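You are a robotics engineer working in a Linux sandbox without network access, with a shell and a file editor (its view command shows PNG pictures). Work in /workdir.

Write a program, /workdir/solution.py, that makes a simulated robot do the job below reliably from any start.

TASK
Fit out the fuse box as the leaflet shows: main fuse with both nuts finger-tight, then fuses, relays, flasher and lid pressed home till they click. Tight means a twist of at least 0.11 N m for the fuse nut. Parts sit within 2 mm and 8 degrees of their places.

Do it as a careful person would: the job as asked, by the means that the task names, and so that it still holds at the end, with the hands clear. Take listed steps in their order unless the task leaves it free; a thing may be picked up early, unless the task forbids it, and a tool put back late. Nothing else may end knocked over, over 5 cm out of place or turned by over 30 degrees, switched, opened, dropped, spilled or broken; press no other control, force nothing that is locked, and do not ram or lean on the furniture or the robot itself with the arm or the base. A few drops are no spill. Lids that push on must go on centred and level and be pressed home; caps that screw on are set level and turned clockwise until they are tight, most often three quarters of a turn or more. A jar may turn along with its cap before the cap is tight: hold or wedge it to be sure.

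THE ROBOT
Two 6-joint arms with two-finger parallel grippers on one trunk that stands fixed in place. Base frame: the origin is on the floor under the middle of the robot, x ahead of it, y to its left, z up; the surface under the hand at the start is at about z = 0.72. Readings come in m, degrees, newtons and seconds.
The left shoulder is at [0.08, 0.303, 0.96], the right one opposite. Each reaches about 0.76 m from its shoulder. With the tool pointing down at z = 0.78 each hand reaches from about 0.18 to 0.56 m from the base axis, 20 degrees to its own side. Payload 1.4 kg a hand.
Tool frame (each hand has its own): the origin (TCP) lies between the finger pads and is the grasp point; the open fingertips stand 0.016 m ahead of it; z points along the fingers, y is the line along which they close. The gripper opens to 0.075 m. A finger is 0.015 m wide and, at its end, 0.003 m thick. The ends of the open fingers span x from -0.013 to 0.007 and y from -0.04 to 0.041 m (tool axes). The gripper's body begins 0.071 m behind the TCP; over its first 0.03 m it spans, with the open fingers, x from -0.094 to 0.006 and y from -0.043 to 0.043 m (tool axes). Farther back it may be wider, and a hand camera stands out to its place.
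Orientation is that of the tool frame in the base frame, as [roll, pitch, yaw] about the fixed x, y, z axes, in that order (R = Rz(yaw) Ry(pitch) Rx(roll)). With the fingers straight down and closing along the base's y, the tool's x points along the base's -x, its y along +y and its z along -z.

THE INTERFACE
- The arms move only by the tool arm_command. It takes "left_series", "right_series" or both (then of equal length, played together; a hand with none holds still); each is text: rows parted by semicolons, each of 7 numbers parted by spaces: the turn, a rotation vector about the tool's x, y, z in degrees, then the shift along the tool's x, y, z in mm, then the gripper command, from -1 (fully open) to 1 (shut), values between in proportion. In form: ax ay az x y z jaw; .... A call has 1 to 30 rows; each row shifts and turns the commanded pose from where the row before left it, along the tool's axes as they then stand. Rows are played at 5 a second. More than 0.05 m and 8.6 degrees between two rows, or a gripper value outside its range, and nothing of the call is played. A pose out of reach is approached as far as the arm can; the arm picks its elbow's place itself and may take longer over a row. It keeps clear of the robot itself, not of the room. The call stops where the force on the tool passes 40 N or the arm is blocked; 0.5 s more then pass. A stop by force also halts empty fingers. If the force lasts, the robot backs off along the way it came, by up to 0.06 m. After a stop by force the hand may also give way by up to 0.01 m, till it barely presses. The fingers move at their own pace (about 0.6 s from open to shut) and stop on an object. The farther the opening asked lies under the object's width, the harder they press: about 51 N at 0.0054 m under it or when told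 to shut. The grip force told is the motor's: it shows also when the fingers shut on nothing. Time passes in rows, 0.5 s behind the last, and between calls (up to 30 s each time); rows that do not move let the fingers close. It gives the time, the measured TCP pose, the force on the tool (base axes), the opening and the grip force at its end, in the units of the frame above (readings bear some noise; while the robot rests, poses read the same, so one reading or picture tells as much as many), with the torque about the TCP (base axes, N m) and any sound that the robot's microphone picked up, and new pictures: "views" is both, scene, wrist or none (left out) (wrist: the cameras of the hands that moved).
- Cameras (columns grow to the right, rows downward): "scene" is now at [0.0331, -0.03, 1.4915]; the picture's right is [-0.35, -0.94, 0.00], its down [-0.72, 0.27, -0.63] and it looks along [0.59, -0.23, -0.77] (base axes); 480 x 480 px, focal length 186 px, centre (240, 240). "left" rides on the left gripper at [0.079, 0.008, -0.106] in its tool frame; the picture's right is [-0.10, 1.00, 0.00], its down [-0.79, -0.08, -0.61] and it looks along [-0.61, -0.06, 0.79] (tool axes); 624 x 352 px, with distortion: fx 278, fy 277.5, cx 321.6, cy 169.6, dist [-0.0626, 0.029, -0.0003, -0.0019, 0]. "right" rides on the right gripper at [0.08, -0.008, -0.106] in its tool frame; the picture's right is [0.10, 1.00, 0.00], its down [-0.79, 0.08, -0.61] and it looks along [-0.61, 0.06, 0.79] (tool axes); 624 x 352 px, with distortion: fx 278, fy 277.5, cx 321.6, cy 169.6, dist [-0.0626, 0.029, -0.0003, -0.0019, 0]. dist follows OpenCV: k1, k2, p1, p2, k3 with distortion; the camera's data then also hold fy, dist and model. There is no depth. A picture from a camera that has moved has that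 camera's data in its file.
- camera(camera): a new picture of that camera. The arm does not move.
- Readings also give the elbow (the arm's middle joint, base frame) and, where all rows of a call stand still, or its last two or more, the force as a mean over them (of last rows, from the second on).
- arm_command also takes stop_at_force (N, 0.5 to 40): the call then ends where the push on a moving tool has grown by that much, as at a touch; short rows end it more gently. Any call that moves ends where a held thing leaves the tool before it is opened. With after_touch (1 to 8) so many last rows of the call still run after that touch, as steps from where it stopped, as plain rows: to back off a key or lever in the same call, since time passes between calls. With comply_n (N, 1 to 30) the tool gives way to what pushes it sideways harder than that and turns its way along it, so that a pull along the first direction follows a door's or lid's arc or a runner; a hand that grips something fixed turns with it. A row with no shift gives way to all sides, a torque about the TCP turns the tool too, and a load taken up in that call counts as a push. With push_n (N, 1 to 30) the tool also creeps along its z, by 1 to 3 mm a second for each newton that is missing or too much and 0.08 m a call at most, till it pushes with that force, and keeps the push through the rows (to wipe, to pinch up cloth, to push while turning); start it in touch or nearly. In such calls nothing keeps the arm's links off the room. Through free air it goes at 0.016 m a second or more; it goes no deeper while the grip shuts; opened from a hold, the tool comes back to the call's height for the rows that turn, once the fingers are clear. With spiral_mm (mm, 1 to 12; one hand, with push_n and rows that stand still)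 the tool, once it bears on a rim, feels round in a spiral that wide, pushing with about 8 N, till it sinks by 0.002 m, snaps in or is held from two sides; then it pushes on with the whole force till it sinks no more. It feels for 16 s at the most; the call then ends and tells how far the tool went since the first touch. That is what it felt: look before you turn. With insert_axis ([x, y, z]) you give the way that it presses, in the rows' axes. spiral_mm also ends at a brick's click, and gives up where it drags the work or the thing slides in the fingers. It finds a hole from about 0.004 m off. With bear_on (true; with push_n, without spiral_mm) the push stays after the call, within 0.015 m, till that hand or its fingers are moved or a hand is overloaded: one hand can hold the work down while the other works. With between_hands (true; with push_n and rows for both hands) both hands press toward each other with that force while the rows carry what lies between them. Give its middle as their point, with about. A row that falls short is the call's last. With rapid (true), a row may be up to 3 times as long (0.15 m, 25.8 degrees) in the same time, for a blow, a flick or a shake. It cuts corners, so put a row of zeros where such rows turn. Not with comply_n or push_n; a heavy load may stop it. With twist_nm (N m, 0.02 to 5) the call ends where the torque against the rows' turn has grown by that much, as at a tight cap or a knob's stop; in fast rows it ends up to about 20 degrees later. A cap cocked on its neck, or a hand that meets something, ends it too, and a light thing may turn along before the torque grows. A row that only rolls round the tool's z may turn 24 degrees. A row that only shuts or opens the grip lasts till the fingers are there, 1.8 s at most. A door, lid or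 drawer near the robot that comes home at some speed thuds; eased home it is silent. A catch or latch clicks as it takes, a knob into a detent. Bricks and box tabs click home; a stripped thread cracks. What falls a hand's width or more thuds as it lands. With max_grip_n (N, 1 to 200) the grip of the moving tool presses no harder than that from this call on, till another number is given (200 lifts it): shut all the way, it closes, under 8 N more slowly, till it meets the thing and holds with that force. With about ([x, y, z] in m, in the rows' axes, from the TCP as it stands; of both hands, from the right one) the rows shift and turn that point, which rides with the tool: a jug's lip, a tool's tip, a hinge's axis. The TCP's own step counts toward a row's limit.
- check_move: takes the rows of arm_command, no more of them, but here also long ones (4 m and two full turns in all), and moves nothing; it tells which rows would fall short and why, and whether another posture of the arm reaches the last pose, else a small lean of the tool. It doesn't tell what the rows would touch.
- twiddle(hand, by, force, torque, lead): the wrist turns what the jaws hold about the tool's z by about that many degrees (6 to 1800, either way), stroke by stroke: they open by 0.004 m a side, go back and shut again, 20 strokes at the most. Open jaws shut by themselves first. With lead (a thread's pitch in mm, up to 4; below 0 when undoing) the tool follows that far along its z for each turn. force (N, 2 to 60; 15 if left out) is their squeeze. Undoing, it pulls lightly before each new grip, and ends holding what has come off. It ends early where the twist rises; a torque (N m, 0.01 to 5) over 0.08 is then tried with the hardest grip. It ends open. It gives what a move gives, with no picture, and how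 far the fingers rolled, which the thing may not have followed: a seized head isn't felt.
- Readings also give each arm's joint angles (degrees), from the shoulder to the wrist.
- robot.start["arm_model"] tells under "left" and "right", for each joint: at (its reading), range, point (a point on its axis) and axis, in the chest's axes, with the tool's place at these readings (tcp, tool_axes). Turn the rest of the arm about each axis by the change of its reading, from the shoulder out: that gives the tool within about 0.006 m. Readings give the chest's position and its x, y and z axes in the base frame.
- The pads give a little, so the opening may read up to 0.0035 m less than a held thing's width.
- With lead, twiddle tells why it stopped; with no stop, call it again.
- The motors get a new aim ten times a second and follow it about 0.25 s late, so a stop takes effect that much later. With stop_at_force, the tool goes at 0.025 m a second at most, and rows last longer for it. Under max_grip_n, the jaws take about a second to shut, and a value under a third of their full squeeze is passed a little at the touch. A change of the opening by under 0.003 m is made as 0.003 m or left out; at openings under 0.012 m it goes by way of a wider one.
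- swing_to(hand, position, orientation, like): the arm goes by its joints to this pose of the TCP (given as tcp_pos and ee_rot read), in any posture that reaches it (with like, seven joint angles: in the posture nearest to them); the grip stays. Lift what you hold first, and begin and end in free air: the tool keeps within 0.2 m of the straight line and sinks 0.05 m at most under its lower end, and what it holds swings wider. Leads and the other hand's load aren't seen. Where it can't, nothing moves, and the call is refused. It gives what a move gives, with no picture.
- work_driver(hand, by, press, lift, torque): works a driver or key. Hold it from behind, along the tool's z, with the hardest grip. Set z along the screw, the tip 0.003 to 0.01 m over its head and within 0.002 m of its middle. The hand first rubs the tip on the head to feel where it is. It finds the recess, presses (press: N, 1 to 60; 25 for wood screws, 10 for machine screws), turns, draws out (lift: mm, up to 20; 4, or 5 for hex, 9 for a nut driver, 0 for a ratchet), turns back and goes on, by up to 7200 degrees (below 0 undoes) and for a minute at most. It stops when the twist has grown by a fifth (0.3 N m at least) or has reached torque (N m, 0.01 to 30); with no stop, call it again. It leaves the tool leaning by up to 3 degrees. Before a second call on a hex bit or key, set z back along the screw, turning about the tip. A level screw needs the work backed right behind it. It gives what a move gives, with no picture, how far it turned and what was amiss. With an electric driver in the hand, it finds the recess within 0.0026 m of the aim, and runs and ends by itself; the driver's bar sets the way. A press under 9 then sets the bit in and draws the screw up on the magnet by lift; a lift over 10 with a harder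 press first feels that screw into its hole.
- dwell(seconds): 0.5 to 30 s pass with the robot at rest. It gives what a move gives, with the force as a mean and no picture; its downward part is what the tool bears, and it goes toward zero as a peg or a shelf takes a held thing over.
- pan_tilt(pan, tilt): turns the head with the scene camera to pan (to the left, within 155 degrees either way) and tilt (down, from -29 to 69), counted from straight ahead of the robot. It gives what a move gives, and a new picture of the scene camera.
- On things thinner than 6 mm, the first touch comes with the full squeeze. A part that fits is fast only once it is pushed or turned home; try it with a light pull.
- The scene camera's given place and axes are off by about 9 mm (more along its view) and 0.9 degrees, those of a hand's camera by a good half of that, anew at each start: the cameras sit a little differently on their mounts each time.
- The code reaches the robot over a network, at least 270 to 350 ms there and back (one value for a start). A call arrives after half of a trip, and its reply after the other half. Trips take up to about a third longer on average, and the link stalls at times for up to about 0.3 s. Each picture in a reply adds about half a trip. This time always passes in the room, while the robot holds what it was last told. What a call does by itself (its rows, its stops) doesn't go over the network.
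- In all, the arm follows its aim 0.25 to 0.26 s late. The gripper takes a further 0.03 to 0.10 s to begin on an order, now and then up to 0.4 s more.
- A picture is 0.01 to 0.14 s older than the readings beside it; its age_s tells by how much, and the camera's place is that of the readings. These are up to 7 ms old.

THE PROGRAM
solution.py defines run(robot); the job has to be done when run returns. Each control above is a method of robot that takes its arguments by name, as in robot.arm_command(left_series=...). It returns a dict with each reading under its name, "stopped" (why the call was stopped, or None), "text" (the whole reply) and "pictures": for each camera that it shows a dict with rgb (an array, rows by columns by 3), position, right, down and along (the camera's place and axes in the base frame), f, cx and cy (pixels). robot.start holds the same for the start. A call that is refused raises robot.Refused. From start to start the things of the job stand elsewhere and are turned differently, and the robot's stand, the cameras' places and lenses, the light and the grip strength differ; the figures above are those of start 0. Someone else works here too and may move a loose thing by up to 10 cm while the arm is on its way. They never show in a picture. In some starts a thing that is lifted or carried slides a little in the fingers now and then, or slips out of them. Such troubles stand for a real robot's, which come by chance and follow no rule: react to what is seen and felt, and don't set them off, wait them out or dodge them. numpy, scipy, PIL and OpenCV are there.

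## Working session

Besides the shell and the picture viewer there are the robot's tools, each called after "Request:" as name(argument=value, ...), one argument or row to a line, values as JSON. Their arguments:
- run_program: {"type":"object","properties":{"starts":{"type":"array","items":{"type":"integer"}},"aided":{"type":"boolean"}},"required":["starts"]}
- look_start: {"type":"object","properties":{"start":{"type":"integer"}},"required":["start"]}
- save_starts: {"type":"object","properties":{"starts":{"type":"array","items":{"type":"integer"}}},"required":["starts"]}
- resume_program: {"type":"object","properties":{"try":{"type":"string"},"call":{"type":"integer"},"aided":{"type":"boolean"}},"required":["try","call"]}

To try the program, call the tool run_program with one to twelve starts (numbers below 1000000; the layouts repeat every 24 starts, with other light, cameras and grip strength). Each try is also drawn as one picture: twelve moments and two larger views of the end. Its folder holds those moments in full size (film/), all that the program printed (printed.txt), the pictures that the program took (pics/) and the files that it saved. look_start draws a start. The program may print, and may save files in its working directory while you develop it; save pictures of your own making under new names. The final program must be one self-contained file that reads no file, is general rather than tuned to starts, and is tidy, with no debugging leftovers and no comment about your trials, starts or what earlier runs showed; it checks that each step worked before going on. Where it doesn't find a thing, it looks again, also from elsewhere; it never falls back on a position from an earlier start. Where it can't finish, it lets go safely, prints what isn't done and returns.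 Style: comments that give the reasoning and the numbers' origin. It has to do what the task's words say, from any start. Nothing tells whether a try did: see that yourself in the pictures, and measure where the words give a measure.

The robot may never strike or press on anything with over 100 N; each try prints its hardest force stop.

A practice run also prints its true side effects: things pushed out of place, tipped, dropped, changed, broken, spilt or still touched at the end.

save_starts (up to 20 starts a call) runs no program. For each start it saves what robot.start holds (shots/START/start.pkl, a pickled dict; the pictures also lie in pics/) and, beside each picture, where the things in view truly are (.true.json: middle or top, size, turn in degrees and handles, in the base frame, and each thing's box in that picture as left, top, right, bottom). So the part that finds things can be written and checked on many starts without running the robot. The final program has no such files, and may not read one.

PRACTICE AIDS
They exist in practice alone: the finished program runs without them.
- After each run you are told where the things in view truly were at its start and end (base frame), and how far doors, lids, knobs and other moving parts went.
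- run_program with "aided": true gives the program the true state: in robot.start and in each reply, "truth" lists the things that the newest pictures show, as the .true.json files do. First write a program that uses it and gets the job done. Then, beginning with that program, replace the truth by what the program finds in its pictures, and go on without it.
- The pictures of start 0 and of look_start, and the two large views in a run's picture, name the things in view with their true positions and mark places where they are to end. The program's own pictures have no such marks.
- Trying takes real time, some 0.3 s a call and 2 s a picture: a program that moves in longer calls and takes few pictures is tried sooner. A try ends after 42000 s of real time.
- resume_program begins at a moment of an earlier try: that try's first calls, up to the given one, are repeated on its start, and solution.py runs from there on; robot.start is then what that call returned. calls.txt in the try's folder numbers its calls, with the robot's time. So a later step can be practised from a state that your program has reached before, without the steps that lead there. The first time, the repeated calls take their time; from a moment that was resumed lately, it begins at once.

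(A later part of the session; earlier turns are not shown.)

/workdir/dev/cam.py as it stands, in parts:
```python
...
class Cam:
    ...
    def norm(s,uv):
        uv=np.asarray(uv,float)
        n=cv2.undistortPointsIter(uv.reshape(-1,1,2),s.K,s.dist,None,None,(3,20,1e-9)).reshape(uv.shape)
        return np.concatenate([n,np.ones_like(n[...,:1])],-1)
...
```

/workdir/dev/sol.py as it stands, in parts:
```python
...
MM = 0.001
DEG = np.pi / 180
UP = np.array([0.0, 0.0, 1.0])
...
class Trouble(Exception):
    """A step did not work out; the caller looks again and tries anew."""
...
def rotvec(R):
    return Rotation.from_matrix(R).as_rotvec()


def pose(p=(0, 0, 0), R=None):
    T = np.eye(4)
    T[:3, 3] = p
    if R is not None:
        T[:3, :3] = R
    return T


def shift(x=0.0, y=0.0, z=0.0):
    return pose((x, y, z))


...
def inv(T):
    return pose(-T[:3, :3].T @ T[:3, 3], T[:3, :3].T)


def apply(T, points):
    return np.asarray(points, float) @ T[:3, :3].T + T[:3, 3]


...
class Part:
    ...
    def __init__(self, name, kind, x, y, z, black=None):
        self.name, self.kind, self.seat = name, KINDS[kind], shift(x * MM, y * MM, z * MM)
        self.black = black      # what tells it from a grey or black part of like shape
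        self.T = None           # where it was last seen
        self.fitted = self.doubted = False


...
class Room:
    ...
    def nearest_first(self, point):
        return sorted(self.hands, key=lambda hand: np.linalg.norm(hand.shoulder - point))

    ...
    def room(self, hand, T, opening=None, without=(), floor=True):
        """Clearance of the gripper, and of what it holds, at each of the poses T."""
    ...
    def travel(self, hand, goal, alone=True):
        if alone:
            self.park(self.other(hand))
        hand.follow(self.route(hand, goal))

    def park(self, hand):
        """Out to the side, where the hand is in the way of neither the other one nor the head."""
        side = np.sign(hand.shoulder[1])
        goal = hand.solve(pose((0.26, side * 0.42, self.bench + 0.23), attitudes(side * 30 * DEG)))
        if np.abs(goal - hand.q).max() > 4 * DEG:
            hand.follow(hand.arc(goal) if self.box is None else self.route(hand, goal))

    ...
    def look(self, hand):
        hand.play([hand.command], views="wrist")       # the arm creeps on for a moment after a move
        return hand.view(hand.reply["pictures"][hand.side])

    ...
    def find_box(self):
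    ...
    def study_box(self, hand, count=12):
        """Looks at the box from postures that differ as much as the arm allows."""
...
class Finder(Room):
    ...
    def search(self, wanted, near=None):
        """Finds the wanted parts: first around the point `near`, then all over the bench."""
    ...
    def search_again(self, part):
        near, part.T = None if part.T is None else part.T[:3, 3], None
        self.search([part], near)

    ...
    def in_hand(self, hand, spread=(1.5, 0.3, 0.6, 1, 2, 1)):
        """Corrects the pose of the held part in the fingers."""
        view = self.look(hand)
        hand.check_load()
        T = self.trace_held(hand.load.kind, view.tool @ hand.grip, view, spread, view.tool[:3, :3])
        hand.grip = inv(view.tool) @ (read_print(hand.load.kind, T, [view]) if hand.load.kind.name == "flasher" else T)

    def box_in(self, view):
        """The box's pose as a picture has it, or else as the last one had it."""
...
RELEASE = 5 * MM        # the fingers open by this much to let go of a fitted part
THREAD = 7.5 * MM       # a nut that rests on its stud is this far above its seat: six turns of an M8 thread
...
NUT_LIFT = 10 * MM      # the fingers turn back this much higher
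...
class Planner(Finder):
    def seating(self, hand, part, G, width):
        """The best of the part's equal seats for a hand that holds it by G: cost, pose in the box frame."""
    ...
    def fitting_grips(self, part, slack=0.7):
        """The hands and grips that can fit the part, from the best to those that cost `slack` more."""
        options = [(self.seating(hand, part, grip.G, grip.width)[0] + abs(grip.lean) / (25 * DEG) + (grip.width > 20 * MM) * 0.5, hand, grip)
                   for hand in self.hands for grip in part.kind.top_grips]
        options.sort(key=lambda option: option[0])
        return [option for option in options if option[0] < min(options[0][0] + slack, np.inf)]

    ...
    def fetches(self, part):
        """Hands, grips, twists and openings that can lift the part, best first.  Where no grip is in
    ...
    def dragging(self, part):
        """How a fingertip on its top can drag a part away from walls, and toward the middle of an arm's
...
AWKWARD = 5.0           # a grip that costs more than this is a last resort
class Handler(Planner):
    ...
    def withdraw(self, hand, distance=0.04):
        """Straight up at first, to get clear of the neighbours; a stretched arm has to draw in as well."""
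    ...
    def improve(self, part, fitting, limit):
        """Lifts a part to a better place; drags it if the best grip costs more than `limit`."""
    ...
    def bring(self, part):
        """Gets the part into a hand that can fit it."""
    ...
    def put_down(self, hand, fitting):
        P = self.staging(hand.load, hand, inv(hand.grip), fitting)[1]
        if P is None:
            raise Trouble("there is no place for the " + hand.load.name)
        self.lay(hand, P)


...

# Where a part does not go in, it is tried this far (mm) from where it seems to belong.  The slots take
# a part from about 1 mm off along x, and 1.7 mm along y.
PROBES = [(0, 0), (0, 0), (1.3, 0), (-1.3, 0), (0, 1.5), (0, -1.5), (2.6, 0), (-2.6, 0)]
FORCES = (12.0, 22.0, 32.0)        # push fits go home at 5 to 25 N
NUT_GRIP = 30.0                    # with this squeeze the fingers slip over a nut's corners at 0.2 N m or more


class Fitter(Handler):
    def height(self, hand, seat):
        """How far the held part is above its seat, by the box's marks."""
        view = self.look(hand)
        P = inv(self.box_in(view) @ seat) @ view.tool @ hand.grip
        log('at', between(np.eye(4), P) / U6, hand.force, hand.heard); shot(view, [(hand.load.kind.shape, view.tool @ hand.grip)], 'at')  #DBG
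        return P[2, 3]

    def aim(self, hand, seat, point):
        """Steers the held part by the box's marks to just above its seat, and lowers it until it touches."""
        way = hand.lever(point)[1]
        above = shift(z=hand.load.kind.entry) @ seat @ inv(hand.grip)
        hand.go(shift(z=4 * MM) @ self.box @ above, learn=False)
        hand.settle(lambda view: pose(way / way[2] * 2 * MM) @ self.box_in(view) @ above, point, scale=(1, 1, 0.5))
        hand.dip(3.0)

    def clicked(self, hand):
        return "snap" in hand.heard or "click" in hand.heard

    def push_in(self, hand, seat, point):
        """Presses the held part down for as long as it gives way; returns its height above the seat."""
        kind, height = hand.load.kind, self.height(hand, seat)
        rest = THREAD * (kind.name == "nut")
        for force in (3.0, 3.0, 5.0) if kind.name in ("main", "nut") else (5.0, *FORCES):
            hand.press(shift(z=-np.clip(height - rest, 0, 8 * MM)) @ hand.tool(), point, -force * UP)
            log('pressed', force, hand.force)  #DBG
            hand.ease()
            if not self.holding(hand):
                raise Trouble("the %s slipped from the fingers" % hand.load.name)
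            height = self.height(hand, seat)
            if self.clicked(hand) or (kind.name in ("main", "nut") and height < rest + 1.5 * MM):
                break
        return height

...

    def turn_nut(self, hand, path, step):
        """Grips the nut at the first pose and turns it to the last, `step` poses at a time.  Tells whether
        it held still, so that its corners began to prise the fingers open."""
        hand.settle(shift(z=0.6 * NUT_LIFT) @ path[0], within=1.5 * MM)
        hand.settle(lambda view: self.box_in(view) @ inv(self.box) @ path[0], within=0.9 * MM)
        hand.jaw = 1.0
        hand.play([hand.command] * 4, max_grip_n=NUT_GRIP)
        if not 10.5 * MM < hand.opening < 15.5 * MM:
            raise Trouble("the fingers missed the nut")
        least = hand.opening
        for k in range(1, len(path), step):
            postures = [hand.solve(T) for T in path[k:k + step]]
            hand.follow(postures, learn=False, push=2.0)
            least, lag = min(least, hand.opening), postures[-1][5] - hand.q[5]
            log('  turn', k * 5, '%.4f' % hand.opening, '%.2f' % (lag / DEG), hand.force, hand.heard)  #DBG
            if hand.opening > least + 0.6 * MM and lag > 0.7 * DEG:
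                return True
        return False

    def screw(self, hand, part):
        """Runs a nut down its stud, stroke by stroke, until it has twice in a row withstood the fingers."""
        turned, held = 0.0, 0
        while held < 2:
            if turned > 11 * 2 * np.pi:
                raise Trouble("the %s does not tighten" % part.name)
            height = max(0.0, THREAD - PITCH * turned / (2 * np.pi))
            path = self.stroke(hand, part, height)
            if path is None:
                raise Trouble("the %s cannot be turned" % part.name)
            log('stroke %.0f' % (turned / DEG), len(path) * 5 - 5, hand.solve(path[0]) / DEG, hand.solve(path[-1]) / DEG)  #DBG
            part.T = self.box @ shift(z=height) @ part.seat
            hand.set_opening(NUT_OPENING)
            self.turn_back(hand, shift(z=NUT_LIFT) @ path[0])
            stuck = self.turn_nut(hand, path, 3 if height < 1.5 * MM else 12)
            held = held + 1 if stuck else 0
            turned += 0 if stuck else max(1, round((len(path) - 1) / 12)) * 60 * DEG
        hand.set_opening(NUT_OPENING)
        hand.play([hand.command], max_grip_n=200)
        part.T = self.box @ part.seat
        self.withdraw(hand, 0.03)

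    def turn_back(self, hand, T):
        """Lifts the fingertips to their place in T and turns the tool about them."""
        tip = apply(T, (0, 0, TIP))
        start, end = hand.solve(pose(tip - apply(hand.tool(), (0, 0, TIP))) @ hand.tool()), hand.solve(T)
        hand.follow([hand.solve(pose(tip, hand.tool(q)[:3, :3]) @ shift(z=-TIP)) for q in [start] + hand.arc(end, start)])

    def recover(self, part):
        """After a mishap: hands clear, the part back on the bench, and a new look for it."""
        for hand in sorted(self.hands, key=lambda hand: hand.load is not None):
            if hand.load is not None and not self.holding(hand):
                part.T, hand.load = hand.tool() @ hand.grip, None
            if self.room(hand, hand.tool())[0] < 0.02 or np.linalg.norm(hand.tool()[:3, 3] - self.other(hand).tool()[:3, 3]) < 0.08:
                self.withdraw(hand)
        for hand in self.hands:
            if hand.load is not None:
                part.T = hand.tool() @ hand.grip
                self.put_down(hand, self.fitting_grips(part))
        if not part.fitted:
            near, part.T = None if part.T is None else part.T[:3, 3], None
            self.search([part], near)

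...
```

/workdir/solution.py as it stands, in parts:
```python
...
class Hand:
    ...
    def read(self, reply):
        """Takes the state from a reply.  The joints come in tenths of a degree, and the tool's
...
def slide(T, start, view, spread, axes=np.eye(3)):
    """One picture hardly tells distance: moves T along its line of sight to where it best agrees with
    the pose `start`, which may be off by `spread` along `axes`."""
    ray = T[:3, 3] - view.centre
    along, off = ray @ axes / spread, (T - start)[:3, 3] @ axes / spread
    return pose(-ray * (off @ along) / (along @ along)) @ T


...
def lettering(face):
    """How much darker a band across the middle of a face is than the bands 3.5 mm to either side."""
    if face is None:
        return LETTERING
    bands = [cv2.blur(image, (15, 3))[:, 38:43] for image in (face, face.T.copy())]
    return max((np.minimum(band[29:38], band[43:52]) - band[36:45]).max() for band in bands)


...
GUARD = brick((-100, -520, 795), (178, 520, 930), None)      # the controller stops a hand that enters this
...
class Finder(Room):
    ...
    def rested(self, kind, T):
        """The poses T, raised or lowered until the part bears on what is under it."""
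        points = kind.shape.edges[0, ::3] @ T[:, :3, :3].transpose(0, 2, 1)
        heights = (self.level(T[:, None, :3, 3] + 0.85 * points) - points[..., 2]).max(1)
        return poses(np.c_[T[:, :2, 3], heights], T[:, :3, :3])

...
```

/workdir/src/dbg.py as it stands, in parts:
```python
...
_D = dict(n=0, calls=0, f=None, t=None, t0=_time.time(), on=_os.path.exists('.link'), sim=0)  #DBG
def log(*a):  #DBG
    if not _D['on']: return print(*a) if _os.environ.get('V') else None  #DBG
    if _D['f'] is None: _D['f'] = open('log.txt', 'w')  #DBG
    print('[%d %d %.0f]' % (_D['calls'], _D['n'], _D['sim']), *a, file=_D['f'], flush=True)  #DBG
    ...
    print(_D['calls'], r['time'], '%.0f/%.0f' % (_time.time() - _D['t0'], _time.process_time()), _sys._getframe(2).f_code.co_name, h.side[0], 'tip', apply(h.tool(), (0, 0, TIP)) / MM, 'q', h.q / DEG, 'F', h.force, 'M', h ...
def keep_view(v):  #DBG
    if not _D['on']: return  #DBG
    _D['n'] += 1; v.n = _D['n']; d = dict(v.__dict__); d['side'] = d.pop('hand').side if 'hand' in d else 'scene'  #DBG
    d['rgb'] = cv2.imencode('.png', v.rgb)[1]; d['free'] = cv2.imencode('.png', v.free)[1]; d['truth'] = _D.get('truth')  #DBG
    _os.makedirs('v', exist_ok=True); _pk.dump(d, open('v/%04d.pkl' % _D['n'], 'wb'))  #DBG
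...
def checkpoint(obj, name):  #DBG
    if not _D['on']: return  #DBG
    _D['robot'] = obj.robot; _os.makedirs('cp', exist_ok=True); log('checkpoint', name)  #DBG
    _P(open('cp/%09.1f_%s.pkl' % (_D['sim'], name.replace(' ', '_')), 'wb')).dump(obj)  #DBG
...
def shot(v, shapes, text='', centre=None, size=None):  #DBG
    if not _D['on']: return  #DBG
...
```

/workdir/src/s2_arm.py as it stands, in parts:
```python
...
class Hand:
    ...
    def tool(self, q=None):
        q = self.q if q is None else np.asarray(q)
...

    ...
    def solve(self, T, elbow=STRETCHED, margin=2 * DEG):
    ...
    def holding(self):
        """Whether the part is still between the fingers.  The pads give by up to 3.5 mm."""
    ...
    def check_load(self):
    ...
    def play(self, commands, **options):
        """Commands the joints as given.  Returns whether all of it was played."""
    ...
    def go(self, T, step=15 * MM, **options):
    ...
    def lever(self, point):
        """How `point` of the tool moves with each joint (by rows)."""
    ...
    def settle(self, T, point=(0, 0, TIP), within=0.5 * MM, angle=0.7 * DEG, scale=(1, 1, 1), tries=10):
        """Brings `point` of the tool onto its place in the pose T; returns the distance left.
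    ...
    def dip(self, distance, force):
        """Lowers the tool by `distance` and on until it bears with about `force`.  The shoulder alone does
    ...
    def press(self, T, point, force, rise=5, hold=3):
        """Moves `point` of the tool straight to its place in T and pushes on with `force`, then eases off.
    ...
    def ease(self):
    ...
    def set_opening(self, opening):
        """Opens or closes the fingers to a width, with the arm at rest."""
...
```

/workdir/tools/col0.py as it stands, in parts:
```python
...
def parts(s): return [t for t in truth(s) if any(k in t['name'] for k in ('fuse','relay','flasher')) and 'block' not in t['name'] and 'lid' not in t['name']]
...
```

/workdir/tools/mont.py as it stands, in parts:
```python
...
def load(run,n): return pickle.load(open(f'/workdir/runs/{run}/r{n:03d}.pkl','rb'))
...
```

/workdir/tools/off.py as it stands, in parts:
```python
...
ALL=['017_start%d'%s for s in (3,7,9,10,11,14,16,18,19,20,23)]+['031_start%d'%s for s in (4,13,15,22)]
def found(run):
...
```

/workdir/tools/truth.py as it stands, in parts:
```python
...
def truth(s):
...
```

View /workdir/pics/a.png

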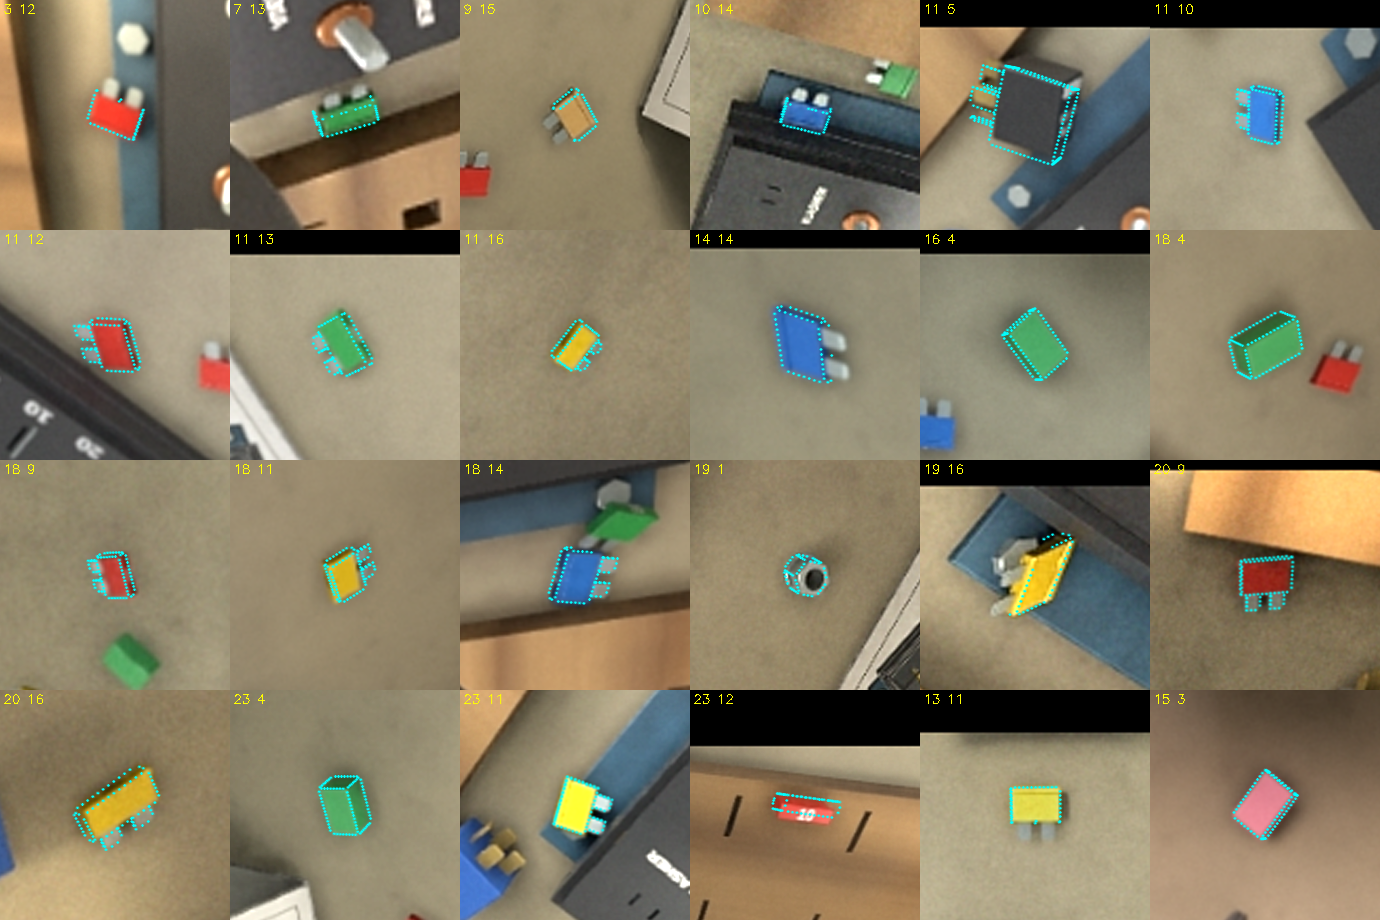

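```bash
cd /workdir; tools/ed <<'E'
cut('s9','# Where a part does not go in','    def turn_nut','''# Where a part does not go in, it is tried this far (mm) from where it seems to belong.  The slots take
# a part from about 1 mm off along x, and 1.7 mm along y.
PROBES = [(0, 0), (0, 0), (1.3, 0), (-1.3, 0), (0, 1.5), (0, -1.5), (2.6, 0), (-2.6, 0)]
FORCES = (5.0, 12.0, 20.0, 27.0, 32.0)        # push fits go home at 5 to 25 N; the arm stops at 40
NUT_GRIP = 30.0        # with this squeeze the fingers slip over a nut's corners at 0.2 N m or more


class Fitter(Handler):
    def height(self, hand, seat):
        """How far the held part is above its seat, by the box's marks."""
        view = self.look(hand)
        hand.check_load()
        P = inv(self.box_in(view) @ seat) @ view.tool @ hand.grip
        log('at', apply(inv(hand.box), (view.tool @ hand.grip)[:3, 3]) / MM - seat[:3, 3] / MM, rotvec(P[:3, :3]) / DEG, hand.force, hand.heard); shot(view, [(hand.load.kind.shape, view.tool @ hand.grip)], 'at')  #DBG
        return P[2, 3]

    def set_down(self, hand, seat, margin):
        """Steers the held part by the box's marks to `margin` above the box, and lowers it until it touches."""
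        kind = hand.load.kind
        foot = apply(hand.grip, (0, 0, kind.shape.low[2]))
        way, above = hand.lever(foot)[1], shift(z=kind.entry) @ seat @ inv(hand.grip)
        hand.go(shift(z=margin + 2 * MM) @ hand.box @ above, learn=False)
        hand.settle(lambda view: pose(way / way[2] * margin) @ self.box_in(view) @ above, foot, margin / 4, scale=(1, 1, 0.5))
        hand.dip(1.3 * margin, 2.0)

    def gauge(self, hand, height):
        """The held part stands on the box, and so should be at its height of entry.  One camera cannot tell
        how far along its line of sight the part is, so that is where the error lies."""
        ray = hand.grip[:3, 3] - hand.eye[:3, 3]
        hand.grip[:3, 3] += ray * np.clip(hand.load.kind.entry - height, -5 * MM, 5 * MM) / (hand.tool()[2, :3] @ ray)
        log('gauge %.1f' % ((hand.load.kind.entry - height) / MM), hand.grip[:3, 3] / MM)  #DBG

    def push_in(self, hand, seat):
        """Presses the held part down for as long as it gives way.  Returns whether it went home, and its height."""
        kind, height = hand.load.kind, self.height(hand, seat)
        loose, rest = kind.name in ("main", "nut"), THREAD * (kind.name == "nut")
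        for force in (3.0, 3.0, 5.0) if loose else FORCES:
            if force > 12 and height > kind.entry - 1.2 * MM:        # it has not found its slot
                break
            hand.press(shift(z=-np.clip(height - rest, 0, 3 * MM)) @ hand.tool(), apply(hand.grip, (0, 0, kind.shape.low[2])), -force * UP)
            log('pressed', force, hand.force)  #DBG
            hand.ease()
            height = self.height(hand, seat)
            if height < rest + 2.5 * MM if loose else "snap" in hand.heard or "click" in hand.heard:
                return True, height
        return False, height

    def insert(self, hand, part):
        """Takes the held part to its seat and presses it home, or sets a nut on its stud."""
        kind, seat = part.kind, self.seating(hand, part, inv(hand.grip), hand.opening)[1]
        if seat is None:
            raise Trouble("the %s is badly held" % part.name)
        self.travel(hand, hand.solve(shift(z=kind.entry + 0.012) @ self.box @ seat @ inv(hand.grip)))
        self.in_hand(hand)
        hand.box, hand.heard = self.box, ""
        checkpoint(self, 'above ' + part.name)  #DBG
        if not kind.flat:        # a handover leaves some 2 mm of doubt: set it down beside its slot first
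            self.set_down(hand, shift(y=-3.7 * MM) @ seat, 4.5 * MM)
            self.gauge(hand, self.height(hand, seat))
        for dx, dy in PROBES:
            self.set_down(hand, shift(dx * MM, dy * MM) @ seat, 2 * MM)
            home, height = self.push_in(hand, seat)
            if home:
                break
            if height < 0.3 * kind.entry:
                raise Trouble("the %s did not click" % part.name)
            if kind.name != "lid":
                self.in_hand(hand)
                self.gauge(hand, self.height(hand, seat))
        else:
            raise Trouble("the %s did not go in" % part.name)
        hand.set_opening(hand.opening + RELEASE)
        hand.load, part.T, part.fitted = None, self.box @ shift(z=THREAD * (kind.name == "nut")) @ seat, True
        self.withdraw(hand, 0.03)
        shot(hand.view(), [(kind.shape, part.T)], 'done')  #DBG

''')
sub('s9','''    def screw(self, hand, part):''','''    def screw(self, part):''','''        turned, held = 0.0, 0
''','''        hand, held = self.fitting_grips(part)[0][1], 0
        hand.box = self.box
''','if turned >','if part.turned >','PITCH * turned','PITCH * part.turned','(turned / DEG)','(part.turned / DEG)','            turned += ','            part.turned += ',
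'''            self.turn_back(hand, shift(z=NUT_LIFT) @ path[0])
''','''            if np.linalg.norm((hand.tool() - path[0])[:3, 3]) > 0.05:
                self.travel(hand, hand.solve(shift(z=NUT_LIFT) @ path[0]))
            self.turn_back(hand, shift(z=NUT_LIFT) @ path[0])
''')
sub('s3k','''        self.fitted = self.doubted = False
''','''        self.turned = 0.0       # how far a nut has been screwed on
        self.fitted = self.done = self.doubted = False
''')
cut('s9','    def recover(self',None,'''    def recover(self):
        """After a mishap: hands clear, and what they hold back on the bench."""
        for hand in self.hands:
            hand.play([hand.q.copy()], max_grip_n=200)
            if hand.load is not None:
                hand.load.T = hand.tool() @ hand.grip
            if not hand.holding():
                if hand.load is not None:
                    hand.load.T[2, 3], hand.load = self.bench, None
                hand.set_opening(hand.opening + RELEASE * (hand.jaw == 1))
        for hand in sorted(self.hands, key=lambda hand: hand.load is not None):
            if self.room(hand, hand.tool())[0] < 0.015:
                self.withdraw(hand)
            elif np.linalg.norm((hand.tool() - self.other(hand).tool())[:3, 3]) < 0.06:
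                hand.go(hand.tool() @ shift(z=-0.05))
        for hand in self.hands:
            if hand.load is not None:
                self.put_down(hand, self.fitting_grips(hand.load))

    def persist(self, step, part, tries):
        """Takes a step with a part; after a mishap it looks for the part and tries anew."""
        for attempt in range(tries):
            try:
                if attempt:
                    self.recover()
                if not part.fitted and (attempt or part.T is None):
                    self.search_again(part)
                if part.T is None:
                    print("The %s was not found." % part.name)
                    break
                return step(part)
            except (Trouble, self.robot.Refused) as trouble:
                print("Trouble:", trouble)
                log('TROUBLE', trouble); checkpoint(self, 'trouble')  #DBG
        self.clear_hands()

    def clear_hands(self):
        for _ in range(3):
            try:
                self.recover()
                for hand in sorted(self.hands, key=lambda hand: -abs(hand.tool()[1, 3])):
                    self.park(hand)
                return
            except (Trouble, self.robot.Refused) as trouble:
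                print("Trouble:", trouble)

    def gather(self, part):
        """Moves a part nearer now if the ones that are fitted before it would stand in the way."""
        for limit in (AWKWARD, AWKWARD, np.inf):
            later = copy.copy(self)
            later.parts = [copy.copy(other) for other in self.parts[:self.parts.index(part)]] + self.parts[self.parts.index(part):]
            for other in later.parts[:self.parts.index(part)]:
                other.T = self.box @ other.seat
            if apply(inv(self.box), part.T[:3, 3])[0] < 0 or any(option[0] < AWKWARD for option in later.fetches(part)):
                return
            self.improve(part, self.fitting_grips(part), limit)

    def fit(self, part):
        if not part.fitted:
            self.insert(self.bring(part), part)
        if part.kind.name == "nut":
            self.screw(part)
        part.done = True
        log('RESULT', part.name); checkpoint(self, 'done ' + part.name)  #DBG

    def prepare(self):
        for hand in self.hands:
            self.park(hand)
        self.find_box()
        for hand in self.nearest_first(self.box[:3, 3]):
            self.study_box(hand)
        checkpoint(self, 'calibrated')  #DBG
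        self.search(self.parts)
        checkpoint(self, 'found')  #DBG

    def fit_all(self):
        """Follows the leaflet.  Nuts go only onto the main fuse, and the lid only onto a finished box."""
        main, lid = self.parts[0], self.parts[-1]
        for part in self.parts[1:-1]:
            if part.T is not None and not part.fitted:
                self.persist(self.gather, part, 2)
        checkpoint(self, 'gathered')  #DBG
        for part in 2 * self.parts:
            before = self.parts[:-1] if part is lid else [main] * (part.kind.name == "nut")
            if not part.done and all(other.done for other in before):
                self.persist(self.fit, part, 5)


def run(robot):
    fitter = Fitter(robot)
    try:
        fitter.prepare()
        fitter.fit_all()
    except (Trouble, robot.Refused) as trouble:
        print("Trouble:", trouble)
    if fitter.box is not None:
        fitter.clear_hands()
    missing = [part.name for part in fitter.parts if not part.done]
    print("Not done: " + ", ".join(missing) if missing else "The fuse box is fitted out.")
''')
E
cat > /tmp/f.py <<'E'
import sys;sys.path[:0]=['/workdir/tools','/tmp']
from off import *
from truth import truth
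print([(t['name'],t['centre'],t.get('size')) for t in truth(23) if 'ten' in t['name']])
for run in ALL:
    r,V=found(run); o=[]
    for p in r.parts:
        if p.T is None: continue
        t0=time.time();f=r.fetches(p); d=min(np.linalg.norm((p.T[:3,3]-h.shoulder)[:2]) for h in r.hands);t1=time.time()
        if not f or f[0][0]>5:
            g=r.dragging(p)
            o.append('  %s d=%.0f box=%s up=%s %s'%(p.name[:10],d/MM,(apply(inv(r.box),p.T[:3,3])/MM).round(),p.T[2,:3],'NONE' if not f else '%.1f lean %.0f tw %.0f'%(f[0][0],f[0][2].lean/DEG,f[0][3]/DEG))+' %.1fs %.1fs '%(t1-t0,time.time()-t1)+('NO DRAG' if g is None else '%s %s %s'%(g[0].side[0],(g[2]@r.box[:3,:2]/MM).round(),(g[0].solve(p.T@g[1])/DEG).round())))
    print(run,*o,sep='\n')
E
OMP_NUM_THREADS=1 python3 /tmp/f.py
```

```text
[('ten amp fuse', [0.478, -0.374, 0.739], [0.005, 0.019, 0.019]), ('ten amp fuse', [0.669, -0.123, 0.722], [0.005, 0.019, 0.019])]
017_start3
  10 A fuse  d=416 box=[ -15. -117.  -24.] up=[0.   0.99 0.16] 6.6 lean 40 tw 38 4.8s 0.2s r [-90. -32.] [17. 53. 82. 42. 91. 30.]
017_start7
  30 A fuse  d=420 box=[   6. -147.  -26.] up=[ 0.11  0.99 -0.1 ] NONE 4.2s 0.3s r [-4.  9.] [ 21.  47.  96.  28.  91. -58.]
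017_start9
  5 A fuse o d=690 box=[ 207. -253.  -25.] up=[ 0.  1. -0.] NONE 0.2s 0.2s r [-75.   8.] [ 25.  80.  49.   4.  94. -90.]
017_start10
017_start11
  15 A fuse  d=662 box=[  98. -110.  -25.] up=[ 0.  1. -0.] NONE 0.6s 0.9s l [12. 99.] [22. 76. 48. 18. 84. 87.]
  10 A fuse  d=444 box=[-85.  14. -25.] up=[ 0.04  1.   -0.07] 5.7 lean 40 tw -38 6.7s 0.3s l [-23. -10.] [ 32.  53.  84.  42.  86. -84.]
  30 A fuse  d=671 box=[180.  39. -25.] up=[0. 1. 0.] 7.0 lean 50 tw 38 0.3s 0.1s l [-46.  19.] [ 7. 75. 53. 10. 84. 86.]
  20 A fuse  d=710 box=[ 183. -285.  -25.] up=[0. 1. 0.] NONE 0.1s 0.1s r [-59.  -8.] [ 7. 91. 25. 18. 88. 89.]
017_start14
017_start16
  40 A cartr d=153 box=[-252. -227.  -22.] up=[ 1.  0. -0.] NONE 2.1s 0.7s r [77. 20.] [-29.  36. 132.  36.  94.  22.]
017_start18
  40 A cartr d=690 box=[ 159. -300.  -22.] up=[ 1. -0. -0.] 7.7 lean 50 tw -38 0.2s 0.2s l [-32.  56.] [20. 75. 57. -3. 86. 85.]
  10 A fuse  d=716 box=[ 165. -340.  -25.] up=[-0.  1.  0.] NONE 0.1s 0.7s r [-87. -50.] [21. 90. 26. 17. 90. 88.]
  20 A fuse  d=696 box=[ 227. -253.  -25.] up=[-0.  1. -0.] 7.2 lean 50 tw 38 0.2s 0.1s l [-42.  74.] [ 22.  78.  52.  -1.  93. -89.]
  15 A fuse  d=487 box=[  36. -138.  -26.] up=[-0.01  1.    0.03] NONE 4.6s 0.2s l [-14.   4.] [20. 61. 66. 50. 89. 83.]
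017_start19
  left nut d=683 box=[132.  99. -23.] up=[-0.  0.  1.] 5.0 lean 50 tw 12 0.2s 0.3s r [-52.  61.] [22. 79. 43. 16. 86. 86.]
  20 A fuse  d=430 box=[ -35. -111.  -20.] up=[ 0.15  0.94 -0.29] NONE 3.1s 0.2s r [-90. -43.] [14. 58. 73. 48. 89. 26.]
017_start20
  20 A fuse  d=649 box=[161.  50. -25.] up=[-0.  1.  0.] NONE 0.4s 0.4s r [-46.  20.] [ 25.  75.  50.  20.  93. -82.]
017_start23
  40 A cartr d=665 box=[ 207. -172.  -22.] up=[ 1. -0.  0.] NONE 0.3s 0.1s r [-45.  -2.] [ 6. 73. 56.  9. 88. 86.]
  20 A fuse  d=496 box=[  37. -114.  -20.] up=[0.29 0.95 0.14] NONE 5.1s 0.4s r [-12. -22.] [12. 63. 61. 54. 91. 85.]
031_start4
031_start13
  20 A fuse  d=147 box=[-266. -218.  -25.] up=[-0.  1.  0.] NONE 2.6s 0.7s r [80.  9.] [ -2.  28. 142.  32.  86. -80.]
031_start15
  30 A cartr d=163 box=[-220. -287.  -22.] up=[1. 0. 0.] 5.5 lean -40 tw -38 2.3s 0.6s r [68. 17.] [ -9.  28. 138.  38.  86. -78.]
031_start22
  flasher d=205 box=[-229. -131.  -14.] up=[ 0.71  0.71 -0.  ] 5.5 lean -40 tw 38 5.4s 0.7s r [59. 81.] [ 34.  24. 134.  30.  67. -45.]
```

```bash
cd /workdir; cat > dev/e12.py <<'E'

def run(robot):
    s = int(_os.getcwd().split('start')[-1]); r = Fitter(robot); _D['limit'] = 32 * 60
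    try:
        r.prepare()
        for k in {18: [9, 13, 14, 4], 11: [5, 16, 12, 17], 23: [12, 11, 4, 8], 16: [4, 8, 17], 3: [0, 1, 2], 12: [0, 1, 2], 19: [16, 8, 7, 17], 10: [14, 6, 17]}[s % 24]:
            r.persist(r.fit, r.parts[k], 3)
    except _Stop: print('time')
E
python3 - <<'E'
s=open('/workdir/src/dbg.py').read()
s=s.replace("def keep_view(v):  #DBG","    if _time.time() - _D['t0'] > _D.get('limit', 1e9): raise _Stop()  #DBG\nclass _Stop(Exception): pass  #DBG\ndef keep_view(v):  #DBG")
open('/workdir/src/dbg.py','w').write(s)
E
sed -i 's/print("Trouble:", trouble)/say(trouble)/' src/s9_fit.py; tools/ed dev/e12.py <<'E'
sub('s9','''class Fitter(Handler):''','''def say(trouble):
    return log('TROUBLE', trouble)  #DBG
    print("Trouble: %s." % trouble)


class Fitter(Handler):''',"log('TROUBLE', trouble); checkpoint(self, 'trouble')","checkpoint(self, 'trouble')")
E
python3 -m pyflakes solution.py 2>/dev/null | head; python3 -c "import ast;ast.parse(open('solution.py').read())"; df -h /workdir | tail -1
```

```text
/dev/vda        252G  2.4G   79G   3% /
```

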